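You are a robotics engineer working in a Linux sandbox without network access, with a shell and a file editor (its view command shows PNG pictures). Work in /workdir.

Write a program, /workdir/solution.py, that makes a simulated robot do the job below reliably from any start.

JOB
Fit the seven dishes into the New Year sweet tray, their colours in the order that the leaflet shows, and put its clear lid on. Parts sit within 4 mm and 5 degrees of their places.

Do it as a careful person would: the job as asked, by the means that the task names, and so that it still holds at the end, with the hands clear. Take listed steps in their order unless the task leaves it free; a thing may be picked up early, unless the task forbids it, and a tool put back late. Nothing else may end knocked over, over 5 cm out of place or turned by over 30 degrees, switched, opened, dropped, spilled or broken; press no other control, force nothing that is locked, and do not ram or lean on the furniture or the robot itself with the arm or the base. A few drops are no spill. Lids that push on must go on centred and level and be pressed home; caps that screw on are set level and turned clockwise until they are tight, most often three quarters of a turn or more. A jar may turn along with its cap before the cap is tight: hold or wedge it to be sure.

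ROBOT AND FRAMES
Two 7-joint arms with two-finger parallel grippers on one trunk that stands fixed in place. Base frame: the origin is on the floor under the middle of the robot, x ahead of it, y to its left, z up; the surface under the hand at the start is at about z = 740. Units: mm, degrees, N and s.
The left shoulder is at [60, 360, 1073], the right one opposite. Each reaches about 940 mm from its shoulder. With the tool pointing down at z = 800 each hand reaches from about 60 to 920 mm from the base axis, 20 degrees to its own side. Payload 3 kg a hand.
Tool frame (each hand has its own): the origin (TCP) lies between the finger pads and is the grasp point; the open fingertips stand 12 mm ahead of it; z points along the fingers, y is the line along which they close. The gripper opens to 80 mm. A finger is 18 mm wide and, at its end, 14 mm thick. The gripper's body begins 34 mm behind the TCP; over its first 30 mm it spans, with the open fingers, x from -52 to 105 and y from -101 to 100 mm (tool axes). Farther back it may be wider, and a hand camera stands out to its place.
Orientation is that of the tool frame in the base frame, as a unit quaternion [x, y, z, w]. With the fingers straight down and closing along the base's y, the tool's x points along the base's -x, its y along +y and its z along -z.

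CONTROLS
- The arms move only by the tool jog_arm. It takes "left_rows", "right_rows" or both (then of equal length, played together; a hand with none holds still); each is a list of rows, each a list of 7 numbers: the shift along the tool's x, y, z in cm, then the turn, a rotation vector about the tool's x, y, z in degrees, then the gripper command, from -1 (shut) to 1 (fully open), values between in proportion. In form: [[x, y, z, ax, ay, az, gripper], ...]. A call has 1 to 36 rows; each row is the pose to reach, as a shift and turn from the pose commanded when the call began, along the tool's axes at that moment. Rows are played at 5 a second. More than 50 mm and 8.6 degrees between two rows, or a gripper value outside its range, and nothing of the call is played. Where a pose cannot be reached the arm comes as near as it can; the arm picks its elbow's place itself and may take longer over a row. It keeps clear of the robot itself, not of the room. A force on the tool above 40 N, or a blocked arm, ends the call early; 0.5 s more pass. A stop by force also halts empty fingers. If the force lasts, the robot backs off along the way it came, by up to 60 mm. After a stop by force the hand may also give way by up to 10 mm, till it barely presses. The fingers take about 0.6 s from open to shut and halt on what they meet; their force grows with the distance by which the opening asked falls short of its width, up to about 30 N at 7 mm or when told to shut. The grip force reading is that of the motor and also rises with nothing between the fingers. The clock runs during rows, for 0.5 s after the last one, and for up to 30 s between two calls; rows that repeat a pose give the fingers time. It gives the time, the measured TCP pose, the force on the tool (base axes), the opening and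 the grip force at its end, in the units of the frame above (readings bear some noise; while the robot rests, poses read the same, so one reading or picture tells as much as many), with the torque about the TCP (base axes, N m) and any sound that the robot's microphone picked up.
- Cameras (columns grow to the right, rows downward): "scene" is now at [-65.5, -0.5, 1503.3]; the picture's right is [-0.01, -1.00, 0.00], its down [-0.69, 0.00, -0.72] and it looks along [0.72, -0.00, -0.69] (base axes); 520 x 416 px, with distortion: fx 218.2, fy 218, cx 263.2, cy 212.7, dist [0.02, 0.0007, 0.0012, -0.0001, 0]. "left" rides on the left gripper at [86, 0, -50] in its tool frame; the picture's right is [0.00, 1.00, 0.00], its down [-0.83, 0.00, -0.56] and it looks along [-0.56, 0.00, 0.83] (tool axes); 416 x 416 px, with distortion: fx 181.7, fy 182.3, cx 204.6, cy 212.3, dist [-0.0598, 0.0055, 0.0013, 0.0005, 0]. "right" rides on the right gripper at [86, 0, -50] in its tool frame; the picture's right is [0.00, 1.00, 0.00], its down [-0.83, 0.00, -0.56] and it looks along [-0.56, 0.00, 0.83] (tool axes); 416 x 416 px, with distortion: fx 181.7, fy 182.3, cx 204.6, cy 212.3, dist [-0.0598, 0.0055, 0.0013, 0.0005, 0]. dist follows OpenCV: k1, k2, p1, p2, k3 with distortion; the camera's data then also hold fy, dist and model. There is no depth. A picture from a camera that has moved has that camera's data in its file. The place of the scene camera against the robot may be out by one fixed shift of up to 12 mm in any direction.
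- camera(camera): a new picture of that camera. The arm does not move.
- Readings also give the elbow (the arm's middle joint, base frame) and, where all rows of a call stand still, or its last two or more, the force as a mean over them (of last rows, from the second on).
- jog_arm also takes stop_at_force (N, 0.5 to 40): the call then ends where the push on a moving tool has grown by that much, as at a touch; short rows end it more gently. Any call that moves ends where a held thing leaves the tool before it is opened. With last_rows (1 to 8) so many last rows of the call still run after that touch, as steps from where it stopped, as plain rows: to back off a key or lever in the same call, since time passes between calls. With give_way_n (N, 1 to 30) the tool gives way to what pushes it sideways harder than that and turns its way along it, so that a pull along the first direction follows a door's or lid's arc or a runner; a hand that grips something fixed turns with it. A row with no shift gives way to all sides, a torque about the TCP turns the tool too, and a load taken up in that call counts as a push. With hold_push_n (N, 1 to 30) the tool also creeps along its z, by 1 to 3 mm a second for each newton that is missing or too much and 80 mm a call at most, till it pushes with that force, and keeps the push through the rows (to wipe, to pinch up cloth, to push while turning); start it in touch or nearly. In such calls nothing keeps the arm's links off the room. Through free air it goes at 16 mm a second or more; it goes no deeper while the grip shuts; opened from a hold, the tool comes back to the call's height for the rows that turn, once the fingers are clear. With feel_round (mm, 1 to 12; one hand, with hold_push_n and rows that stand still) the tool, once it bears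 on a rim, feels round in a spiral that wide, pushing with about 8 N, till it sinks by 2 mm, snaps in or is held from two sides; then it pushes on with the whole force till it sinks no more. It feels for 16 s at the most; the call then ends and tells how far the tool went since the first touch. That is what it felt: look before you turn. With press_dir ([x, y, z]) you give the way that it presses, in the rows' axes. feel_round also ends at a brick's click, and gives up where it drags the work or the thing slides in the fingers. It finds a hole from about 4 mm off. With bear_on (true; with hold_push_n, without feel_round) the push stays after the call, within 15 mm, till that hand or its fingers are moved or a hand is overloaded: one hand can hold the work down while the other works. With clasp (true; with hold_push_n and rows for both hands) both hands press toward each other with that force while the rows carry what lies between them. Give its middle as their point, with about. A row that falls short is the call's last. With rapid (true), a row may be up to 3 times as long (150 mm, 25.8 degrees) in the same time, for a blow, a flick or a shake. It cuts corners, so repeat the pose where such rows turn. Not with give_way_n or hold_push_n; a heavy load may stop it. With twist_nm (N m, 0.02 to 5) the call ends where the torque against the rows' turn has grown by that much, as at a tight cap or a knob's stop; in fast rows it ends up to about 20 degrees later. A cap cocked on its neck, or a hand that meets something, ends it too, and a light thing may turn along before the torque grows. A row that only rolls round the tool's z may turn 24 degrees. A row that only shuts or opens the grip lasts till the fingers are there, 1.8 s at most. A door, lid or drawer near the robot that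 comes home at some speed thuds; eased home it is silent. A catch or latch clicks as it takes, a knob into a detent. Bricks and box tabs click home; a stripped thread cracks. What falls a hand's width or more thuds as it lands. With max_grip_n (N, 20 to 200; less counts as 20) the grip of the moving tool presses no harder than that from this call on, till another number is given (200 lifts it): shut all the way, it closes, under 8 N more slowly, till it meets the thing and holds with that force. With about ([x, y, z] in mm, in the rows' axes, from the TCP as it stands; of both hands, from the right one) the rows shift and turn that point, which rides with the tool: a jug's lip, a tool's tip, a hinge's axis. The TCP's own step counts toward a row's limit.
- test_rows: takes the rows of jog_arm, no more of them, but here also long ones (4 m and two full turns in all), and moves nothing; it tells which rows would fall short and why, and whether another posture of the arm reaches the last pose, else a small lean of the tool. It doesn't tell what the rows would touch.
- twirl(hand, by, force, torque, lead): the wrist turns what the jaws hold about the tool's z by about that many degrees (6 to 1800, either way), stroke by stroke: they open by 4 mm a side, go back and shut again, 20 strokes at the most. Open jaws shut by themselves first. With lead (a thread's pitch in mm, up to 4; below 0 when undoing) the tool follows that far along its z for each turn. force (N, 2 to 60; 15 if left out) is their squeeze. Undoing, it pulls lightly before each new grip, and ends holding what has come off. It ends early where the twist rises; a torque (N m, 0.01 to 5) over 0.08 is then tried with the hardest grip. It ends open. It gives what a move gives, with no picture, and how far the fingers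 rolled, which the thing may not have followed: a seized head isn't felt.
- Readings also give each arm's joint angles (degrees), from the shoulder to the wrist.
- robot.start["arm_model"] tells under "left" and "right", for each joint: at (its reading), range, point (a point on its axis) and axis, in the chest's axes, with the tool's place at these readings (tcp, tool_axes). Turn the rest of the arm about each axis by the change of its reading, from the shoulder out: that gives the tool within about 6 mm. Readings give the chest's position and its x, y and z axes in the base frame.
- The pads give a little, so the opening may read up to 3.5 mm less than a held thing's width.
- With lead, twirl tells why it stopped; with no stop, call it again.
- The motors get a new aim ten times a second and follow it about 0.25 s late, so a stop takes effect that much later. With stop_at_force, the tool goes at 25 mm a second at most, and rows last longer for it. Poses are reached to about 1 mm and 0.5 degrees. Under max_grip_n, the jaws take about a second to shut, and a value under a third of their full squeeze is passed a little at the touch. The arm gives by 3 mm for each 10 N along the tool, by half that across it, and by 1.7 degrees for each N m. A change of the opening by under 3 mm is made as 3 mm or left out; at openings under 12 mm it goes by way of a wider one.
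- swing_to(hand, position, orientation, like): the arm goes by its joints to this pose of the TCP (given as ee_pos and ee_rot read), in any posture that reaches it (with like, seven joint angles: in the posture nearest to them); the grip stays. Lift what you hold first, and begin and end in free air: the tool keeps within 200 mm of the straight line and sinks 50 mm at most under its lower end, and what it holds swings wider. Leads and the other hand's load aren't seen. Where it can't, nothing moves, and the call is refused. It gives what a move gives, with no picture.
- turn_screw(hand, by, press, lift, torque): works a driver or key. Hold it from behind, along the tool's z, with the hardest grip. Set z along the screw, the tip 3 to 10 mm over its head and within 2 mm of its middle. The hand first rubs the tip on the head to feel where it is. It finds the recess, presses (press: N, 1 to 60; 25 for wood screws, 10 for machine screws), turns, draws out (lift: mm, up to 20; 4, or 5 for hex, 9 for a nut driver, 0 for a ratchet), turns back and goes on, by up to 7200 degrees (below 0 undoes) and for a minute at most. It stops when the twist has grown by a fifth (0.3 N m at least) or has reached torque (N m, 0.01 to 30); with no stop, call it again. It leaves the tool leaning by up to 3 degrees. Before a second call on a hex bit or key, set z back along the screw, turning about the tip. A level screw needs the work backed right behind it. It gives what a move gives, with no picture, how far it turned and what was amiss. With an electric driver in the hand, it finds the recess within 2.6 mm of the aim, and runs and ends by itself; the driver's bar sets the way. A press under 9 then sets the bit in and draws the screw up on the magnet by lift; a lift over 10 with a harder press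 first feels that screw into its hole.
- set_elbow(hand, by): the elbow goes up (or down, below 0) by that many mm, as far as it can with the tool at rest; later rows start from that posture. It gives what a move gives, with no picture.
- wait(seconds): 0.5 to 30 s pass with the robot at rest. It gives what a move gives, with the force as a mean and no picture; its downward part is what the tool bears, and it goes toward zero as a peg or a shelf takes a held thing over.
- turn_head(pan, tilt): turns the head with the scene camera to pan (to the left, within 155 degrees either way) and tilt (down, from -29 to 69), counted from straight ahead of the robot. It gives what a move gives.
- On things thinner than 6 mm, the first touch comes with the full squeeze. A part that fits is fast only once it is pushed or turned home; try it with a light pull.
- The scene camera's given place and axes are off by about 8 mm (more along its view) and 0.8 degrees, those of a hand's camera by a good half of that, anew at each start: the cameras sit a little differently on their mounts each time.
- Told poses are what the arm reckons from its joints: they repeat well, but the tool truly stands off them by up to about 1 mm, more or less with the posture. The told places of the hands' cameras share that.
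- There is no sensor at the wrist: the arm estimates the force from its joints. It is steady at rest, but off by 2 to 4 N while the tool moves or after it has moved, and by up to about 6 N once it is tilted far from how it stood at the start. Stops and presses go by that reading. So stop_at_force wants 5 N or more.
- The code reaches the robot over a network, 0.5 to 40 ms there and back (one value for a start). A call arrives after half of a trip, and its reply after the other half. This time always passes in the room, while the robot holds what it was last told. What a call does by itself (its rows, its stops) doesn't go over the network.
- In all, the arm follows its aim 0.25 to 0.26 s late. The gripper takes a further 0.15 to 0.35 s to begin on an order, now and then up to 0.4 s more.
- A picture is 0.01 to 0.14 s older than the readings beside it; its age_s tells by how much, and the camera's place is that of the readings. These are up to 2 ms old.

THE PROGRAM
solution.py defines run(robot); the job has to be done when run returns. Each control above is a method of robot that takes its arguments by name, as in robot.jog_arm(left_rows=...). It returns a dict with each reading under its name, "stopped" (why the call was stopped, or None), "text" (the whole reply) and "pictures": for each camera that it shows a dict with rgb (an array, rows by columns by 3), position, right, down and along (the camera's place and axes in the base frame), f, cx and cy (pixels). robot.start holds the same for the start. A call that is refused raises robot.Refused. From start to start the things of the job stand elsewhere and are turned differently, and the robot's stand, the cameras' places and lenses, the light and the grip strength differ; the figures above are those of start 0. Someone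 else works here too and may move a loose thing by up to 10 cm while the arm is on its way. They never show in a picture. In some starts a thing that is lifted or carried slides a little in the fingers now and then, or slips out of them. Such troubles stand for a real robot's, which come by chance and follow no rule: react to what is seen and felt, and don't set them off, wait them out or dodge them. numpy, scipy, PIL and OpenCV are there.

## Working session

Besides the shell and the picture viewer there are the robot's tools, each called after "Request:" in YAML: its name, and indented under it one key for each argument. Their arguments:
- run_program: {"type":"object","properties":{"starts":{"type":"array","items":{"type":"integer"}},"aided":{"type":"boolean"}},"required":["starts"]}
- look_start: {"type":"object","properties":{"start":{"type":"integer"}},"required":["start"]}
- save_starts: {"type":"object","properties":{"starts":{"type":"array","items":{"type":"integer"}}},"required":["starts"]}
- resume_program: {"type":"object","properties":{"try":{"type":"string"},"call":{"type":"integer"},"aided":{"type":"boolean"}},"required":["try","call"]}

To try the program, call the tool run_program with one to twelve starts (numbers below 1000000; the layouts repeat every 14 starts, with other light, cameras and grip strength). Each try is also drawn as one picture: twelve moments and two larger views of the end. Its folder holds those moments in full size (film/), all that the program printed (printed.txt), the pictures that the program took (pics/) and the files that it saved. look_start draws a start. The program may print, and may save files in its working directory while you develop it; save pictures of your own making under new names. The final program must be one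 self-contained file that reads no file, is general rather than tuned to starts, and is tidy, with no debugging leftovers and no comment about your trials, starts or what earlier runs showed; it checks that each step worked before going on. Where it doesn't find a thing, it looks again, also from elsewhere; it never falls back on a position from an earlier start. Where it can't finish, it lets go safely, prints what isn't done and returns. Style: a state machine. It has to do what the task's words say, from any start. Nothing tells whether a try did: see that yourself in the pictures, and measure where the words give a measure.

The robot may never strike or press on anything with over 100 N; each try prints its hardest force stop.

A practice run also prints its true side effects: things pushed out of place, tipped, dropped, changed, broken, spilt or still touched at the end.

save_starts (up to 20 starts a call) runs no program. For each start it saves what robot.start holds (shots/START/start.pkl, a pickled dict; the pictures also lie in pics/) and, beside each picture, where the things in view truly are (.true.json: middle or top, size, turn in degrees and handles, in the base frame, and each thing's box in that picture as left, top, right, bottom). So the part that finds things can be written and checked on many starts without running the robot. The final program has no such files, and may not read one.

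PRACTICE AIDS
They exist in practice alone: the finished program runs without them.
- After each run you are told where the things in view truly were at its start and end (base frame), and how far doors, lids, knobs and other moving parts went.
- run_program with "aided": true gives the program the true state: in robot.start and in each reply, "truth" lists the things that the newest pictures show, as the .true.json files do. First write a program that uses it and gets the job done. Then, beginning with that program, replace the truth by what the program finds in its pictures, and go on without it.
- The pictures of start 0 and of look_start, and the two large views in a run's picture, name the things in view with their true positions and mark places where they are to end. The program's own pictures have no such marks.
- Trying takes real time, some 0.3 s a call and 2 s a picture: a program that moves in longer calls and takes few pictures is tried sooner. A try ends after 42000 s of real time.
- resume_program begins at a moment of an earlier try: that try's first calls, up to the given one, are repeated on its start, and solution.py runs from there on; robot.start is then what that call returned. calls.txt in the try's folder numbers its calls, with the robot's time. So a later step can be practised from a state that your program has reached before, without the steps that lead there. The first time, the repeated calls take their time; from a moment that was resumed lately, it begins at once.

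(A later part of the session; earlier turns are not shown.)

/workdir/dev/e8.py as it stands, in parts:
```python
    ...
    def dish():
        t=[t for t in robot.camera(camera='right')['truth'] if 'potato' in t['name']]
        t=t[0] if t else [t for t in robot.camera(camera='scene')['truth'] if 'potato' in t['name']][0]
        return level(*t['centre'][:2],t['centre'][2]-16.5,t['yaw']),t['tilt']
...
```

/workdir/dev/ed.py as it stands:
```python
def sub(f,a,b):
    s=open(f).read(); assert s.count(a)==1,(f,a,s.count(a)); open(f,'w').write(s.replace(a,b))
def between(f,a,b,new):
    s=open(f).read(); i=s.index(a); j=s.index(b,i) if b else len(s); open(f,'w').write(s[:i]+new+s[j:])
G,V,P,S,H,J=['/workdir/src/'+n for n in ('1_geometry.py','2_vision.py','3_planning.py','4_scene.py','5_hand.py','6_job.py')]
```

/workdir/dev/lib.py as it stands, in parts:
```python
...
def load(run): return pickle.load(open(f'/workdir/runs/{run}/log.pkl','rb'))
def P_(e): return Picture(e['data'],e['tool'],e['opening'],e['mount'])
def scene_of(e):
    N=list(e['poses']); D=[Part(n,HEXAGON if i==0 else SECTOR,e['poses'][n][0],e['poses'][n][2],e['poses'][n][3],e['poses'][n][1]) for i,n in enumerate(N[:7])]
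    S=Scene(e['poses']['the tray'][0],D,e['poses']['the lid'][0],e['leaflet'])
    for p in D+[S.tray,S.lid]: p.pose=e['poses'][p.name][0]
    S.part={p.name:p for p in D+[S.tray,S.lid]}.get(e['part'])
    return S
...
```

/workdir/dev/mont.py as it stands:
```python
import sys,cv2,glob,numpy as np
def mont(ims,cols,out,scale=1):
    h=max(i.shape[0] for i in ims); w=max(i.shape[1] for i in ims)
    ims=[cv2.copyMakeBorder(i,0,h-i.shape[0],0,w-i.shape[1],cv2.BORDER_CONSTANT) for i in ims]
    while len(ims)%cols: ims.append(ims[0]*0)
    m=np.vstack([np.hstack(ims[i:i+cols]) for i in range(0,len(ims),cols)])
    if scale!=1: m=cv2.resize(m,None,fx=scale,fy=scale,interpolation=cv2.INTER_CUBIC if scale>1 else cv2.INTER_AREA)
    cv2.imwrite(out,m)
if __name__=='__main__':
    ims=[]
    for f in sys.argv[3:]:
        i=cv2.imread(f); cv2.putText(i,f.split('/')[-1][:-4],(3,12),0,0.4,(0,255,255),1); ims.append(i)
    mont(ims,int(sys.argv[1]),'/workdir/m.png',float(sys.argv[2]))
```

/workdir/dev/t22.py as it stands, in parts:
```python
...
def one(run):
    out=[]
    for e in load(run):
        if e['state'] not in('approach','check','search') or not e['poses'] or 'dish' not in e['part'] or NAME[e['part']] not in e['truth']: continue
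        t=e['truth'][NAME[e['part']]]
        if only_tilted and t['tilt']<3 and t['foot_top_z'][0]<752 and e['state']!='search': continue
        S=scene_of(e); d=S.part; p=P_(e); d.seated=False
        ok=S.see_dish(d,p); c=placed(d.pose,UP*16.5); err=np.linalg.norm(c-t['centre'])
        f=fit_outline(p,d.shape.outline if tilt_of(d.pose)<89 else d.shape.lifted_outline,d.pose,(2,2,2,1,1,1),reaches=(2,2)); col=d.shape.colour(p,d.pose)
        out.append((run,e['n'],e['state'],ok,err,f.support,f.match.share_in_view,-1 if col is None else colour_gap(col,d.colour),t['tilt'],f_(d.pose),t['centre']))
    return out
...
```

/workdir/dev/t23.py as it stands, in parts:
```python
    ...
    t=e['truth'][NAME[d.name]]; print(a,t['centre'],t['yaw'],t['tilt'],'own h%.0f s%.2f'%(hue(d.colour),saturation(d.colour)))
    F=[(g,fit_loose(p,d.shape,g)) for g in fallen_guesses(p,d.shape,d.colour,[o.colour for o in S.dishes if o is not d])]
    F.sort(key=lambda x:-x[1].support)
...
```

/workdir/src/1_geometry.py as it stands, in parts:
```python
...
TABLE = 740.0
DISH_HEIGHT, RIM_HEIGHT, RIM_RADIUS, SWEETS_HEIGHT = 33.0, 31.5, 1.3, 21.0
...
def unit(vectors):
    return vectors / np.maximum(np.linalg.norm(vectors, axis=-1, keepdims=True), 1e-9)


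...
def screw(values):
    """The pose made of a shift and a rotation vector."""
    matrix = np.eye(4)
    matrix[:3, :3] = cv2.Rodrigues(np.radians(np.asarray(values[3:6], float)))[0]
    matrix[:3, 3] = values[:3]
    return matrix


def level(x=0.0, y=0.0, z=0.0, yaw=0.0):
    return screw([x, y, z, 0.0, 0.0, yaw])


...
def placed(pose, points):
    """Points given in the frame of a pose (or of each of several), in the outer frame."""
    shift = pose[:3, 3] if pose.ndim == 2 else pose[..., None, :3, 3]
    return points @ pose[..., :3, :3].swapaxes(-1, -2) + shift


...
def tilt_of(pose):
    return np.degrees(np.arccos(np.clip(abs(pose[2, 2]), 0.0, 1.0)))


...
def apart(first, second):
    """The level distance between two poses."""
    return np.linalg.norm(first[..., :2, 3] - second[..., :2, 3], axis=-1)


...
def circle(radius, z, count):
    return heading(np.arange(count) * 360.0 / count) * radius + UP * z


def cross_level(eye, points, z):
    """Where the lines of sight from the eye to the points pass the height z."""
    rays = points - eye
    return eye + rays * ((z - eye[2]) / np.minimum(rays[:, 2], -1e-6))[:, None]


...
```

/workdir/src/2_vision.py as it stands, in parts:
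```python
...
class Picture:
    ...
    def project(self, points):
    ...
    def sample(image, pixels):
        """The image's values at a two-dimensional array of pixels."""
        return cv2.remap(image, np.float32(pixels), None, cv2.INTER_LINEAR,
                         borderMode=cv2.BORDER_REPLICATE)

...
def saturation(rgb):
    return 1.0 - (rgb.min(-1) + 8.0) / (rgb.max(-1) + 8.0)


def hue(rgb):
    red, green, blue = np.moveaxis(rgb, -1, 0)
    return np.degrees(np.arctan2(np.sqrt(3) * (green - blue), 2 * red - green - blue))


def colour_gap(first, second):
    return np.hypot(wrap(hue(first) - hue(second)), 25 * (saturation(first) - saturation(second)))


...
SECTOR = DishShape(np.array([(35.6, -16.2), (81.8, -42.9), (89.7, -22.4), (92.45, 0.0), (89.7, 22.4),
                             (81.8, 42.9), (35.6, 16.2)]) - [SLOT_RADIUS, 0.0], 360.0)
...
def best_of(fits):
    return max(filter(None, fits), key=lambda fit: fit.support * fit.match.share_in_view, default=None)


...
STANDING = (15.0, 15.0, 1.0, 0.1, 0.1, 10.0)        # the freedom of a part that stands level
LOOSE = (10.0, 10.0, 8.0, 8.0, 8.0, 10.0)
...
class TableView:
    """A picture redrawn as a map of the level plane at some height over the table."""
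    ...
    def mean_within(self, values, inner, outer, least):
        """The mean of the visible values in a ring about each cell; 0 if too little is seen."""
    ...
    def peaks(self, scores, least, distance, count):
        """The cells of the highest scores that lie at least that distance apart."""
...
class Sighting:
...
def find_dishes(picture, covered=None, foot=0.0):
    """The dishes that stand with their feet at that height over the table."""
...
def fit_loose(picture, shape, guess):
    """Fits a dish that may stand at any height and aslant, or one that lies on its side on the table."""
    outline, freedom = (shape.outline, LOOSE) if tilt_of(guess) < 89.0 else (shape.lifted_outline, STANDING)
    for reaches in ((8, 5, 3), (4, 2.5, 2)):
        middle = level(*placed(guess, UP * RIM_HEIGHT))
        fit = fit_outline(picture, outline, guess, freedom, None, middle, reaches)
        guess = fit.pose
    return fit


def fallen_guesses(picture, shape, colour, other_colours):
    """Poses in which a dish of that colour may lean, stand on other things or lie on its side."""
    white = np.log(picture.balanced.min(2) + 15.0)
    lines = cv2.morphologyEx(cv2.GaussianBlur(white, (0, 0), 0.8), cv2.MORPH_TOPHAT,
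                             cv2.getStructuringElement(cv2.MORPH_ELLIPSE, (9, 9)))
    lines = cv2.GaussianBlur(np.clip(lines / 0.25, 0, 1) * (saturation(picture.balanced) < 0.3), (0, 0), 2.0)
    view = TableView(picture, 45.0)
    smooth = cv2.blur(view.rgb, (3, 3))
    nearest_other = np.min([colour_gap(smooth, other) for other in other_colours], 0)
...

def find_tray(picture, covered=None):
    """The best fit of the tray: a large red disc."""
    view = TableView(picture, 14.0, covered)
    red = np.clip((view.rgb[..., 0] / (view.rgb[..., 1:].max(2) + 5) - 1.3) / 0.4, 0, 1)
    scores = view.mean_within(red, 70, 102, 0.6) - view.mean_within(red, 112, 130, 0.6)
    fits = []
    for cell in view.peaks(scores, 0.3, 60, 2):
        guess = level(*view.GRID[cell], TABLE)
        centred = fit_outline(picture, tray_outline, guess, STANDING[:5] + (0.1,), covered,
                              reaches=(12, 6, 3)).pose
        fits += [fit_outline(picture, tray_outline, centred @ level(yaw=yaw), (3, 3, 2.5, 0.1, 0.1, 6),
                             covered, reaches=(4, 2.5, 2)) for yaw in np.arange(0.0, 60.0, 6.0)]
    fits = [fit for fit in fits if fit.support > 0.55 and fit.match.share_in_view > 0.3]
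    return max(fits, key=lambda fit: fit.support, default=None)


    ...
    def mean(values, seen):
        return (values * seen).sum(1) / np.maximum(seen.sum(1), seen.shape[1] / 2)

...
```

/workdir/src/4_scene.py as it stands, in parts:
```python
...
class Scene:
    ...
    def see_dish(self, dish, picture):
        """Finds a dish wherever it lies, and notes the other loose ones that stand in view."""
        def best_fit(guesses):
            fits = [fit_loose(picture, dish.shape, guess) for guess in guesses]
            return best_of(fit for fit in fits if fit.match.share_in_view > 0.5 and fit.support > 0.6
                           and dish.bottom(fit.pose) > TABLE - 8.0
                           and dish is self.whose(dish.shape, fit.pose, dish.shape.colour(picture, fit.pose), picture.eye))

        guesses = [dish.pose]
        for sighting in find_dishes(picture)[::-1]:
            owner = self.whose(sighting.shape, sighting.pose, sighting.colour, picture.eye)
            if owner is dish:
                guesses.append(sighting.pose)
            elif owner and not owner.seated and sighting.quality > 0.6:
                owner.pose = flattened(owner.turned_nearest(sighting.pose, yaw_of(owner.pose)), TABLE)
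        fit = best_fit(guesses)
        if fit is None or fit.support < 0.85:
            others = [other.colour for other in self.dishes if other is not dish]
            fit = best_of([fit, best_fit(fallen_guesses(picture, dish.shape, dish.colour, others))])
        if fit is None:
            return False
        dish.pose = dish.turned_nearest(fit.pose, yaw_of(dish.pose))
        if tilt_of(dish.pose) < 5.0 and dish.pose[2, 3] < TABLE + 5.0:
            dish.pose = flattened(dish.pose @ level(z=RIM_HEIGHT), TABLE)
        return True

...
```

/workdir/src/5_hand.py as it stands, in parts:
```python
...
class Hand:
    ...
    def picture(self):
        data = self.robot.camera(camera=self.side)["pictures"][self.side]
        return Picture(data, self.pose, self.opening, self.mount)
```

```bash
cd /workdir/dev && python - <<'E'
from lib import *
e=[e for e in load('025_start12') if e['n']==88][0]; S=scene_of(e); p=P_(e)
for d in S.dishes: print(d.name,d.pose[:3,3],'h%.0f s%.2f'%(hue(d.colour),saturation(d.colour)))
for s in find_dishes(p): print(s.shape is SECTOR,s.pose[:3,3],s.quality,'h%.0f s%.2f'%(hue(s.colour),saturation(s.colour)))
E
python t23.py 025_start9:197 025_start9:199 025_start9:201 025_start12:88 025_start11:95 025_start12:78
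```

```text
the middle dish [781.61  11.37 792.6 ] h20 s0.43
the right dish [628.97 226.69 740.  ] h2 s0.60
the far right dish [856.04 288.47 740.  ] h46 s0.54
the far left dish [ 610.67 -115.51  740.  ] h-62 s0.35
the left dish [786.17 105.16 740.  ] h29 s0.69
the near left dish [710.18 263.2  740.  ] h100 s0.40
the near right dish [622.53  39.05 740.  ] h-16 s0.32
True [623.86  41.12 740.18] 0.9328475594520569 h-15 s0.32
True [788.91 105.38 740.96] 0.7257476225495338 h28 s0.55
025_start9:197 [703.0, 47.0, 770.0] 22.0 90 own h28 s0.66
   (711.1 25.7 797.7 ax90 t17) -> (710.9 32.4 797.9 ax119 t13) 0.38 1.00 771.2 h23 s0.26 rim s0.14
   (739.2 21.7 784.6 ax90 t51) -> (735.3 20.9 788.6 ax79 t66) 0.34 1.00 738.3 h26 s0.19 rim s0.09
   (716.2 34.4 797.7 ax150 t17) -> (715.5 40.6 798.7 ax161 t24) 0.33 1.00 765.7 h29 s0.22 rim s0.12
   False (732.1 5.6 808.9 ax-173 t0)
025_start9:199 [703.0, 47.0, 770.0] 22.0 90 own h28 s0.66
   (700.1 -22.7 784.6 ax-150 t51) -> (705.1 -24.7 782.5 ax-154 t54) 0.42 1.00 745.1 h32 s0.50 rim s0.56
   (743.7 -43.8 770.0 ax91 t90) -> (754.8 -54.4 769.4 ax93 t90) 0.37 1.00 735.9 h24 s0.12 rim s0.30
   (700.1 -22.7 784.6 ax-150 t51) -> (704.0 -20.5 783.9 ax-149 t65) 0.34 1.00 734.4 h30 s0.47 rim s0.56
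   False (732.1 5.6 808.9 ax-173 t0)
025_start9:201 [703.0, 47.0, 770.0] 22.0 90 own h28 s0.66
   (762.1 -19.4 766.6 ax150 t51) -> (762.3 -9.7 770.4 ax151 t56) 0.41 1.00 732.7 h17 s0.37 rim s0.19
   (741.1 22.9 779.7 ax30 t17) -> (741.0 31.4 784.7 ax22 t23) 0.40 1.00 756.2 h16 s0.38 rim s0.15
   (762.1 -19.4 766.6 ax150 t51) -> (763.7 7.1 783.0 ax158 t60) 0.39 1.00 745.1 h14 s0.38 rim s0.24
   False (732.1 5.6 808.9 ax-173 t0)
025_start12:88 [679.0, -185.0, 769.0] -43.0 90 own h20 s0.43
   (794.7 84.9 761.7 ax-30 t17) -> (787.8 89.0 763.9 ax15 t5) 0.72 1.00 744.6 h26 s0.56 rim s0.14
   (794.7 84.9 761.7 ax-30 t17) -> (787.1 87.0 764.5 ax18 t4) 0.70 1.00 745.6 h27 s0.57 rim s0.13
   (794.7 84.9 761.7 ax-30 t17) -> (786.3 81.2 766.7 ax24 t5) 0.57 1.00 747.6 h27 s0.56 rim s0.14
   True (787.8 89.0 763.9 ax15 t5)
025_start11:95 [757.0, 75.0, 768.0] -70.0 26 own h4 s0.57
   (702.2 -30.4 763.6 ax-126 t34) -> (700.1 -31.6 767.4 ax-122 t33) 0.49 0.66 735.1 h4 s0.51 rim s0.46
   (702.2 -30.4 763.6 ax-126 t34) -> (697.1 -22.6 765.1 ax-109 t31) 0.46 0.62 731.4 h4 s0.50 rim s0.44
   (702.2 -30.4 763.6 ax-126 t34) -> (697.3 -23.6 764.7 ax-112 t28) 0.46 0.62 732.6 h3 s0.50 rim s0.45
   False (755.1 63.8 809.9 ax146 t0)
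025_start12:78 [679.0, -185.0, 769.0] -43.0 90 own h20 s0.43
   (769.9 122.9 781.6 ax-126 t34) -> (768.6 126.5 789.4 ax-114 t34) 0.31 1.00 757.2 h34 s0.57 rim s0.18
   (771.0 106.5 763.6 ax-162 t34) -> (768.0 118.1 777.0 ax-121 t30) 0.31 1.00 746.4 h32 s0.58 rim s0.17
   (766.6 108.7 763.6 ax-162 t34) -> (765.1 111.9 766.4 ax-130 t27) 0.28 1.00 736.5 h35 s0.55 rim s0.12
   False (781.3 15.8 808.5 ax94 t15)
```

View /workdir/m.png

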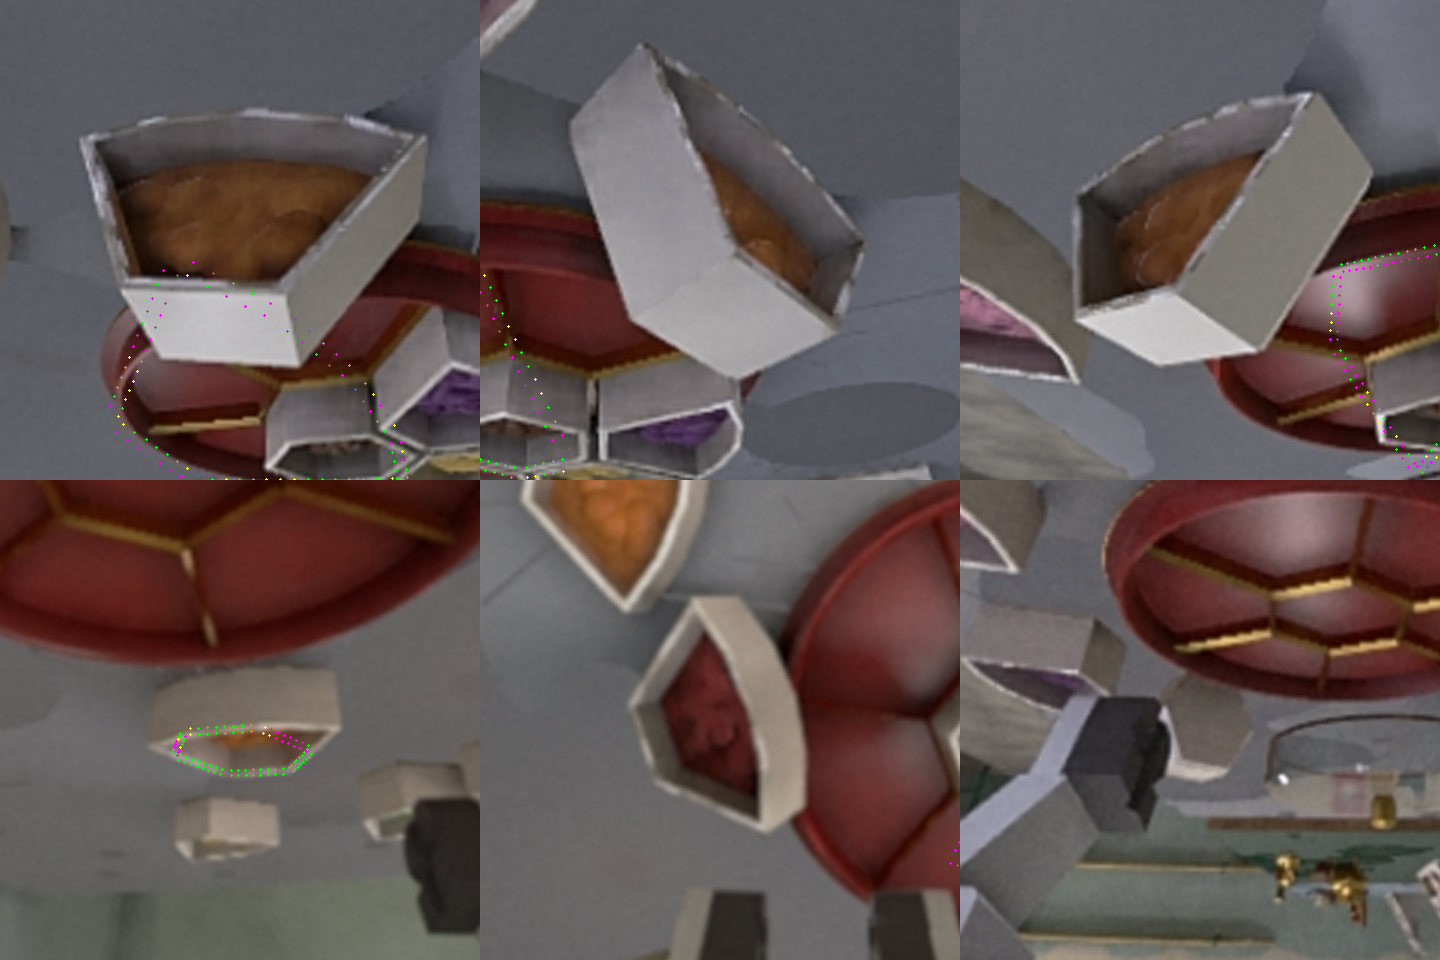

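```bash
cd /workdir/dev && cat > t25.py <<'E'
from lib import *
ims=[]
for a in sys.argv[1:]:
    run,n=a.split(':'); e=[e for e in load(run) if e['n']==int(n)][0]; S=scene_of(e); picture=P_(e); d=S.part; colour=d.colour; other_colours=[o.colour for o in S.dishes if o is not d]
    white = np.log(picture.balanced.min(2) + 15.0)
    lines = cv2.morphologyEx(cv2.GaussianBlur(white, (0, 0), 0.8), cv2.MORPH_TOPHAT, cv2.getStructuringElement(cv2.MORPH_ELLIPSE, (9, 9)))
    lines = cv2.GaussianBlur(np.clip(lines / 0.25, 0, 1) * (saturation(picture.balanced) < 0.3), (0, 0), 2.0)
    sm=cv2.blur(picture.balanced,(5,5)); no=np.min([colour_gap(sm, other) for other in other_colours], 0)
    al=(colour_gap(sm, colour) < np.minimum(no + 2.0, 18.0))*np.clip((saturation(sm) - 0.12) / 0.15, 0, 1)
    view = TableView(picture, 45.0)
    smooth = cv2.blur(view.rgb, (3, 3))
    nearest_other = np.min([colour_gap(smooth, other) for other in other_colours], 0)
    alike = view.coloured * (colour_gap(smooth, colour) < np.minimum(nearest_other + 2.0, 18.0))
    ringed = view.mean_within(picture.sample(lines, view.pixels), 18, 46, 0.6)
    cells = list(view.peaks((view.mean_within(alike, 0, 8, 0.6) > 0.6) * ringed, 0.02, 5, 90))
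    im=np.uint8(np.dstack([lines*400,lines*400,al*160+picture.rgb.mean(2)/3]).clip(0,255)).copy()
    for c in cells: cv2.circle(im,tuple(int(x) for x in view.pixels[c]),1,(0,255,0),-1)
    ims.append(im)
cv2.imwrite('../m.png',np.hstack(ims))
E
python t25.py 025_start9:197 025_start9:201 025_start11:95
```

```text
(no output)
```

View /workdir/m.png

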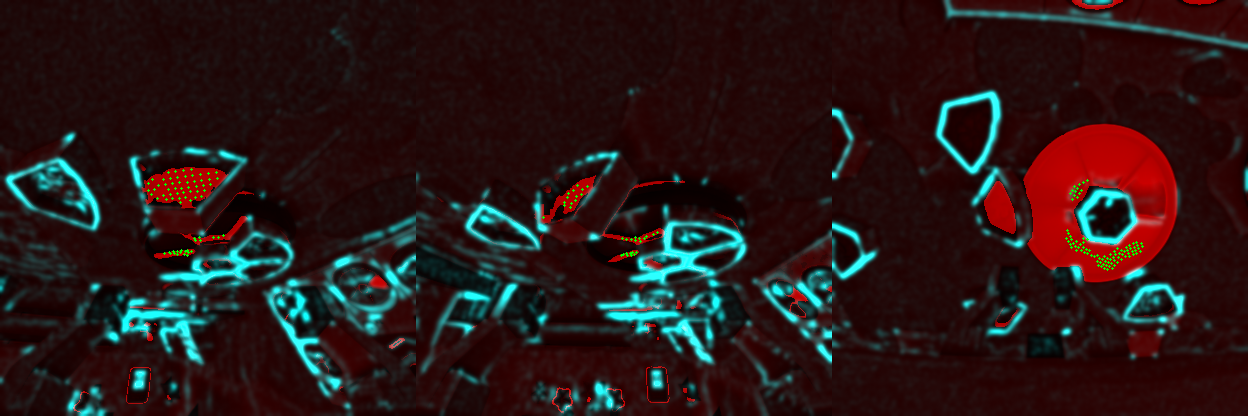

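```bash
cd /workdir/dev && python - <<'E'
from ed import *
between(V,'def fallen_guesses(','def find_tray','''def patches_of(picture, colour, other_colours):
    """Points on the lines of sight to patches of that colour which could be a dish's sweets."""
    view = TableView(picture, 45.0)
    smooth = cv2.blur(view.rgb, (3, 3))
    nearest_other = np.min([colour_gap(smooth, other) for other in other_colours], 0)
    alike = (view.coloured > 0.2) & (colour_gap(smooth, colour) < np.minimum(nearest_other + 2.0, 18.0))
    _, _, stats, middles = cv2.connectedComponentsWithStats(
        cv2.morphologyEx(np.uint8(alike), cv2.MORPH_OPEN, np.ones((4, 4))))
    areas = stats[:, cv2.CC_STAT_AREA] * view.CELL ** 2
    return [np.r_[view.GRID[0, 0] + middles[index, ::-1] * view.CELL, view.z]
            for index in np.argsort(-areas) if 200.0 < areas[index] < 6000.0]


def fallen_guesses(picture, shape, patch):
    """Poses in which a dish that shows at that patch may lean, stand on other things or lie on its side."""
    white = np.log(picture.balanced.min(2) + 15.0)
    lines = cv2.morphologyEx(cv2.GaussianBlur(white, (0, 0), 0.8), cv2.MORPH_TOPHAT,
                             cv2.getStructuringElement(cv2.MORPH_ELLIPSE, (9, 9)))
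    lines = cv2.GaussianBlur(np.clip(lines / 0.25, 0, 1) * (saturation(picture.balanced) < 0.3), (0, 0), 2.0)
    seeds = patch + np.mgrid[-18:19:4.5, -18:19:4.5, 0:1].reshape(3, -1).T

    def likeliest(turns, heights, count):
        """Of these turns about the rim's middle at these heights, those with the rim on light lines."""
        turns = np.array([turn for turn in turns if turn[:3, 2] @ unit(picture.eye - patch) > 0.4])
        if not len(turns):
            return []
        turns = turns @ level(z=-RIM_HEIGHT)
        rims = placed(turns, shape.rim[::3])
        middles = np.vstack([cross_level(picture.eye, seeds, TABLE + height) for height in heights])
        scores = np.array([picture.sample(lines, picture.project(rims + middle)).mean(1) for middle in middles])
        return [level(*middles[scores[:, turn].argmax()]) @ turns[turn] for turn in np.argsort(-scores.max(0))[:count]]

    leaning = [screw(np.r_[0, 0, 0, tilt * axis]) @ level(yaw=yaw)
               for tilt, count in ((0, 1), (17, 6), (34, 10), (51, 12))
               for axis in circle(1.0, 0.0, count) for yaw in np.arange(0.0, shape.period, 10.0)]
    lying = [level(yaw=yaw) @ screw(np.r_[0, 0, 0, 90.0 * unit(end - start)])
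             for start, end in zip(*shape.sides) for yaw in np.arange(0.0, 360.0, 10.0)]
    return likeliest(leaning, (36.0, 54.0, 72.0), 14) + likeliest(lying, (30.0,), 10)


''')
sub(S,'''            fit = best_of([fit, best_fit(fallen_guesses(picture, dish.shape, dish.colour, others))])
''','''            fit = best_of([fit] + [best_fit(fallen_guesses(picture, dish.shape, patch))
                                   for patch in patches_of(picture, dish.colour, others)[:4]])
''')
sub(S,"if fit.match.share_in_view > 0.5 and fit.support > 0.6\n","if fit.support > 0.6 and fit.support * fit.match.share_in_view > 0.42\n")
sub('t23.py',"for g in fallen_guesses(p,d.shape,d.colour,[o.colour for o in S.dishes if o is not d])]","for pa in patches_of(p,d.colour,[o.colour for o in S.dishes if o is not d])[:4] for g in fallen_guesses(p,d.shape,pa)]")
E
time OMP_NUM_THREADS=1 timeout 570 python t22.py tilted '021*' '023*' '024*' '025*' | cut -c1-600
```

```text
163 good 80
support [0.74 0.75 0.76 0.79 0.83 0.85 0.86 0.87 0.88 0.88]
share [0.65 0.75 0.77 0.79 0.8  0.88 0.88 0.89 0.9  0.91]
product [0.61 0.68 0.71 0.74 0.75 0.75 0.76 0.79 0.79 0.83 0.83 0.84]
colour gap [ 3.61  4.    4.2   4.36  5.24  5.37  5.61  6.24  6.96 19.27]
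023_start49:246 check OFF 25.4 sup 0.62 share 1.00 gap 1.6 t41 (700 -86 807 t54) [705.0, -91.0, 783.0]
023_start52:230 check OFF 11.3 sup 0.84 share 1.00 gap 4.7 t34 (681 -84 794 t38) [682.0, -86.0, 783.0]
025_start6:57 check OFF 262.0 sup 0.61 share 1.00 gap 7.5 t90 (675 75 804 t9) [688.0, -184.0, 769.0]
025_start6:74 search OFF 269.9 sup 0.68 share 1.00 gap 9.8 t90 (657 77 801 t15) [690.0, -189.0, 769.0]
025_start9:208 search OFF 5.1 sup 0.63 share 1.00 gap 14.5 t90 (701 51 768 t90) [703.0, 47.0, 770.0]
not seen 021_start5 t 90 [159, 162]
not seen 023_start50 t 90 [203, 206, 208, 211, 213, 215, 217, 219, 224, 226, 228, 230, 232, 234, 236]
not seen 024_start50 t 90 [3, 5]
not seen 025_start12 t 90 [66, 71, 74, 76, 78, 80, 82, 84, 88]
not seen 025_start4 t 0 [291, 293, 296, 298, 301, 303, 306, 309, 313, 318, 321, 323, 325, 327, 329, 331, 333, 336, 338, 340, 342, 344, 346]
not seen 025_start6 t 90 [60, 62, 71, 76, 85, 88, 90, 99, 102, 104, 113]
not seen 025_start9 t 90 [189, 193, 195, 199, 203, 206, 210, 212, 214, 216, 218, 220, 222, 229, 231, 233]
lying seen [('023_start50', 221, np.float64(4.7)), ('024_start50', 7, np.float64(4.1)), ('025_start6', 64, np.float64(0.1)), ('025_start6', 78, np.float64(1.5)), ('025_start6', 92, np.float64(0.7)), ('025_start6', 106, np.float64(0.9)), ('025_start9', 197, np.float64(2.7)), ('025_start9', 201, np.float64(2.3)), ('025_start9', 225, np.float64(2.6)), ('025_start9', 227, np.float64(2.6)), ('025_start9', 235, np.float64(2.8))]
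real	2m15.973s
user	3m44.310s
sys	0m2.690s
```

```bash
cd /workdir/dev && python t23.py 023_start49:246 023_start52:230 025_start6:57 025_start6:74 | cut -c1-140
```

```text
023_start49:246 [705.0, -91.0, 783.0] -144.0 41 own h-14 s0.31
   (707.1 -97.9 784.6 ax-120 t51) -> (700.0 -86.1 807.5 ax-128 t54) 0.61 1.00 772.1 h-13 s0.31 rim s0.16
   (702.9 -86.1 802.6 ax-120 t51) -> (695.1 -78.3 821.1 ax-121 t54) 0.60 1.00 786.9 h-14 s0.31 rim s0.13
   (706.5 -105.8 766.6 ax-120 t51) -> (701.4 -96.6 783.6 ax-128 t55) 0.53 1.00 746.5 h-14 s0.31 rim s0.15
   True (700.0 -86.1 807.5 ax-128 t54)
023_start52:230 [682.0, -86.0, 783.0] -151.0 34 own h-15 s0.29
   (684.0 -88.6 781.6 ax-126 t34) -> (680.9 -83.9 794.0 ax-126 t38) 0.84 1.00 760.8 h-10 s0.27 rim s0.15
   (688.7 -98.5 763.6 ax-90 t34) -> (684.0 -92.0 773.7 ax-98 t34) 0.79 1.00 734.8 h-13 s0.31 rim s0.13
   (693.4 -103.2 763.6 ax-90 t34) -> (687.7 -94.7 777.5 ax-104 t36) 0.70 1.00 739.3 h-11 s0.25 rim s0.16
   True (680.9 -83.9 794.0 ax-126 t38)
025_start6:57 [688.0, -184.0, 769.0] -20.0 90 own h20 s0.41
   (661.2 130.2 779.0 ax0 t0) -> (657.8 148.3 769.7 ax150 t4) 0.73 1.00 751.3 h4 s0.56 rim s0.11
   (661.2 130.2 779.0 ax0 t0) -> (657.5 149.8 769.0 ax152 t3) 0.72 1.00 750.7 h4 s0.56 rim s0.11
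   (661.2 130.2 779.0 ax0 t0) -> (658.5 145.7 771.0 ax143 t4) 0.72 1.00 752.7 h4 s0.56 rim s0.12
   True (675.4 75.3 804.2 ax-169 t9)
025_start6:74 [690.0, -189.0, 769.0] -21.0 90 own h20 s0.41
   (822.9 140.7 761.7 ax-30 t17) -> (817.5 132.9 764.8 ax4 t5) 0.77 1.00 745.7 h27 s0.59 rim s0.11
   (822.9 136.0 761.7 ax-30 t17) -> (817.1 131.2 765.8 ax4 t5) 0.76 1.00 746.5 h27 s0.59 rim s0.10
   (822.9 136.0 761.7 ax-30 t17) -> (817.5 132.9 764.8 ax5 t5) 0.76 1.00 745.7 h26 s0.60 rim s0.11
   True (656.6 76.9 801.1 ax-168 t15)
```

View /workdir/m.png

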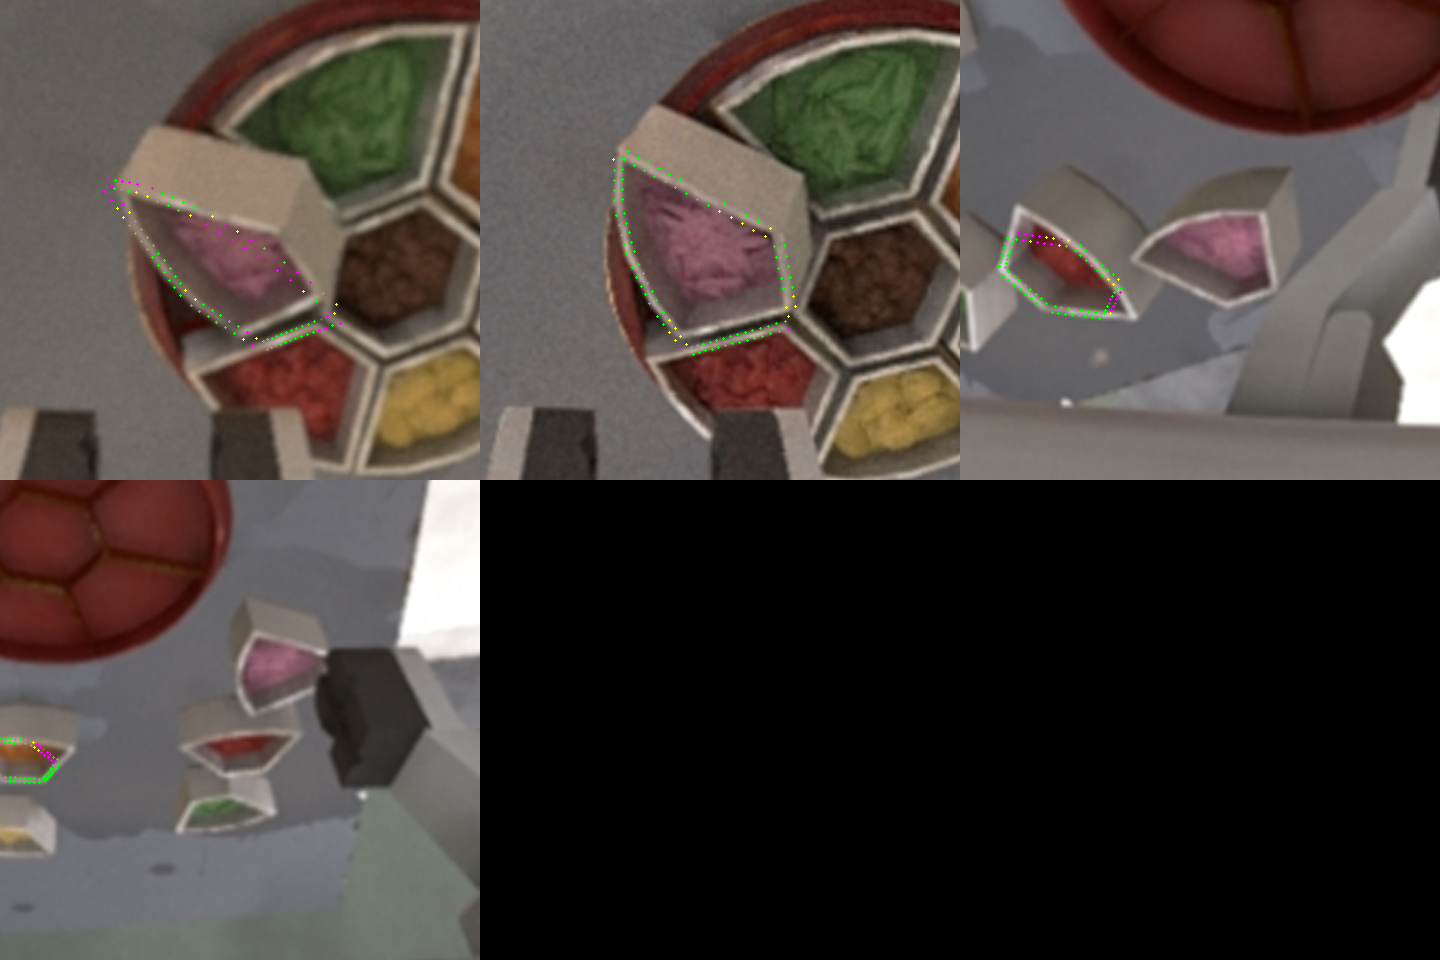

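```bash
cd /workdir/dev && python - <<'E'
from ed import *
sub(V,'''    outline, freedom = (shape.outline, LOOSE) if tilt_of(guess) < 89.0 else (shape.lifted_outline, STANDING)
''','''    outline = shape.outline if tilt_of(guess) < 12.0 else shape.lifted_outline
    freedom = LOOSE if tilt_of(guess) < 89.0 else STANDING
''')
sub(V,"np.mgrid[-18:19:4.5, -18:19:4.5, 0:1]","np.mgrid[-16:17:4, -16:17:4, 0:1]")
sub(V,"(36.0, 54.0, 72.0), 14)","(36.0, 54.0, 72.0), 24)")
sub(S,'''            fit = best_of([fit] + [best_fit(fallen_guesses(picture, dish.shape, patch))
                                   for patch in patches_of(picture, dish.colour, others)[:4]])
''','''            patches = [patch for patch in patches_of(picture, dish.colour, others)
                       if apart(level(*patch), dish.pose) < 130.0]
            fit = best_of([fit] + [best_fit(fallen_guesses(picture, dish.shape, patch)) for patch in patches[:4]])
''')
sub('t22.py',"d.shape.outline if tilt_of(d.pose)<89","d.shape.outline if tilt_of(d.pose)<12")
E
time OMP_NUM_THREADS=1 timeout 570 python t22.py tilted '019*' '021*' '023*' '024*' '025*' | cut -c1-300; python -c "
import pickle,numpy as np
R=pickle.load(open('/tmp/t22.pkl','rb')); print(np.sort([round(x[4],1) for x in R if x[3] and 8<x[8]<80]))"
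```

```text
164 good 81
support [0.74 0.75 0.76 0.79 0.79 0.87 0.88 0.88 0.88 0.89]
share [0.66 0.75 0.77 0.8  0.8  0.88 0.88 0.9  0.91 0.92]
product [0.62 0.71 0.73 0.74 0.75 0.76 0.76 0.79 0.79 0.79 0.83 0.85]
colour gap [ 3.51  4.    4.2   4.36  5.24  5.37  5.61  5.75  6.96 19.44]
023_start49:246 check OFF 18.1 sup 0.61 share 1.00 gap 6.3 t41 (715 -104 775 t45) [705.0, -91.0, 783.0]
023_start49:250 search OFF 5.0 sup 0.98 share 1.00 gap 1.0 t41 (704 -93 779 t39) [705.0, -91.0, 783.0]
025_start12:88 search OFF 291.7 sup 0.69 share 1.00 gap 6.9 t90 (787 86 765 t5) [679.0, -185.0, 769.0]
025_start9:208 search OFF 5.1 sup 0.63 share 1.00 gap 14.6 t90 (701 51 768 t90) [703.0, 47.0, 770.0]
not seen 021_start5 t 90 [159, 162]
not seen 023_start50 t 90 [203, 206, 208, 211, 213, 215, 217, 219, 224, 226, 228, 230, 232, 234, 236]
not seen 024_start50 t 90 [3, 5]
not seen 025_start12 t 90 [66, 71, 74, 76, 78, 80, 82, 84]
not seen 025_start4 t 0 [291, 293, 296, 298, 301, 303, 306, 309, 313, 318, 321, 323, 325, 327, 329, 331, 333, 336, 338, 340, 342, 344, 346]
not seen 025_start6 t 90 [57, 60, 62, 71, 74, 76, 85, 88, 90, 99, 102, 104, 113]
not seen 025_start9 t 90 [189, 193, 195, 199, 203, 206, 210, 212, 214, 216, 218, 220, 222, 229, 231, 233]
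lying seen [('023_start50', 221, np.float64(4.7)), ('024_start50', 7, np.float64(3.5)), ('025_start6', 64, np.float64(0.1)), ('025_start6', 78, np.float64(1.5)), ('025_start6', 92, np.float64(0.7)), ('025_start6', 106, np.float64(0.9)), ('025_start9', 197, np.float64(2.7)), ('025_start9', 201, np.fl
[ 0.5  0.6  0.6  0.7  0.7  0.7  0.7  0.8  0.8  0.9  1.   1.   1.   1.1
  1.1  1.2  1.2  1.3  1.3  1.3  1.4  1.4  1.4  1.4  1.4  1.5  1.5  1.7
  1.7  1.8  1.9  1.9  1.9  2.   2.   2.   2.   2.1  2.1  2.1  2.2  2.2
  2.2  2.3  2.4  2.6  3.   3.   3.2  3.6  3.9  4.2  4.7  4.9  4.9  5.
 18.1]
real	1m55.484s
user	3m6.890s
sys	0m2.635s
```

```bash
cd /workdir && ls && cat build.sh && wc -l src/*.py
```

```text
build.sh
dev
m.png
m1.png
m2.png
pics
runs
shots
solution.py
src
start0
tab.py
#!/bin/sh
# ./build.sh [dev [stress "(p,max per part,last n poses)" [seed]]]
cd /workdir
python - "$1" "${2:-(0,0,0)}" "${3:-0}" <<'P'
import glob,sys
s='\n\n\n'.join(open(f).read().strip('\n') for f in sorted(glob.glob('src/*.py')))+'\n'
if sys.argv[1]=='dev': s+=open('dev/trace.py').read().replace('@STRESS@',sys.argv[2]).replace('@SEED@',sys.argv[3])
open('solution.py','w').write(s); compile(s,'s','exec')
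P
  133 src/1_geometry.py
  649 src/2_vision.py
  274 src/3_planning.py
  289 src/4_scene.py
   70 src/5_hand.py
  335 src/6_job.py
 1750 total
```

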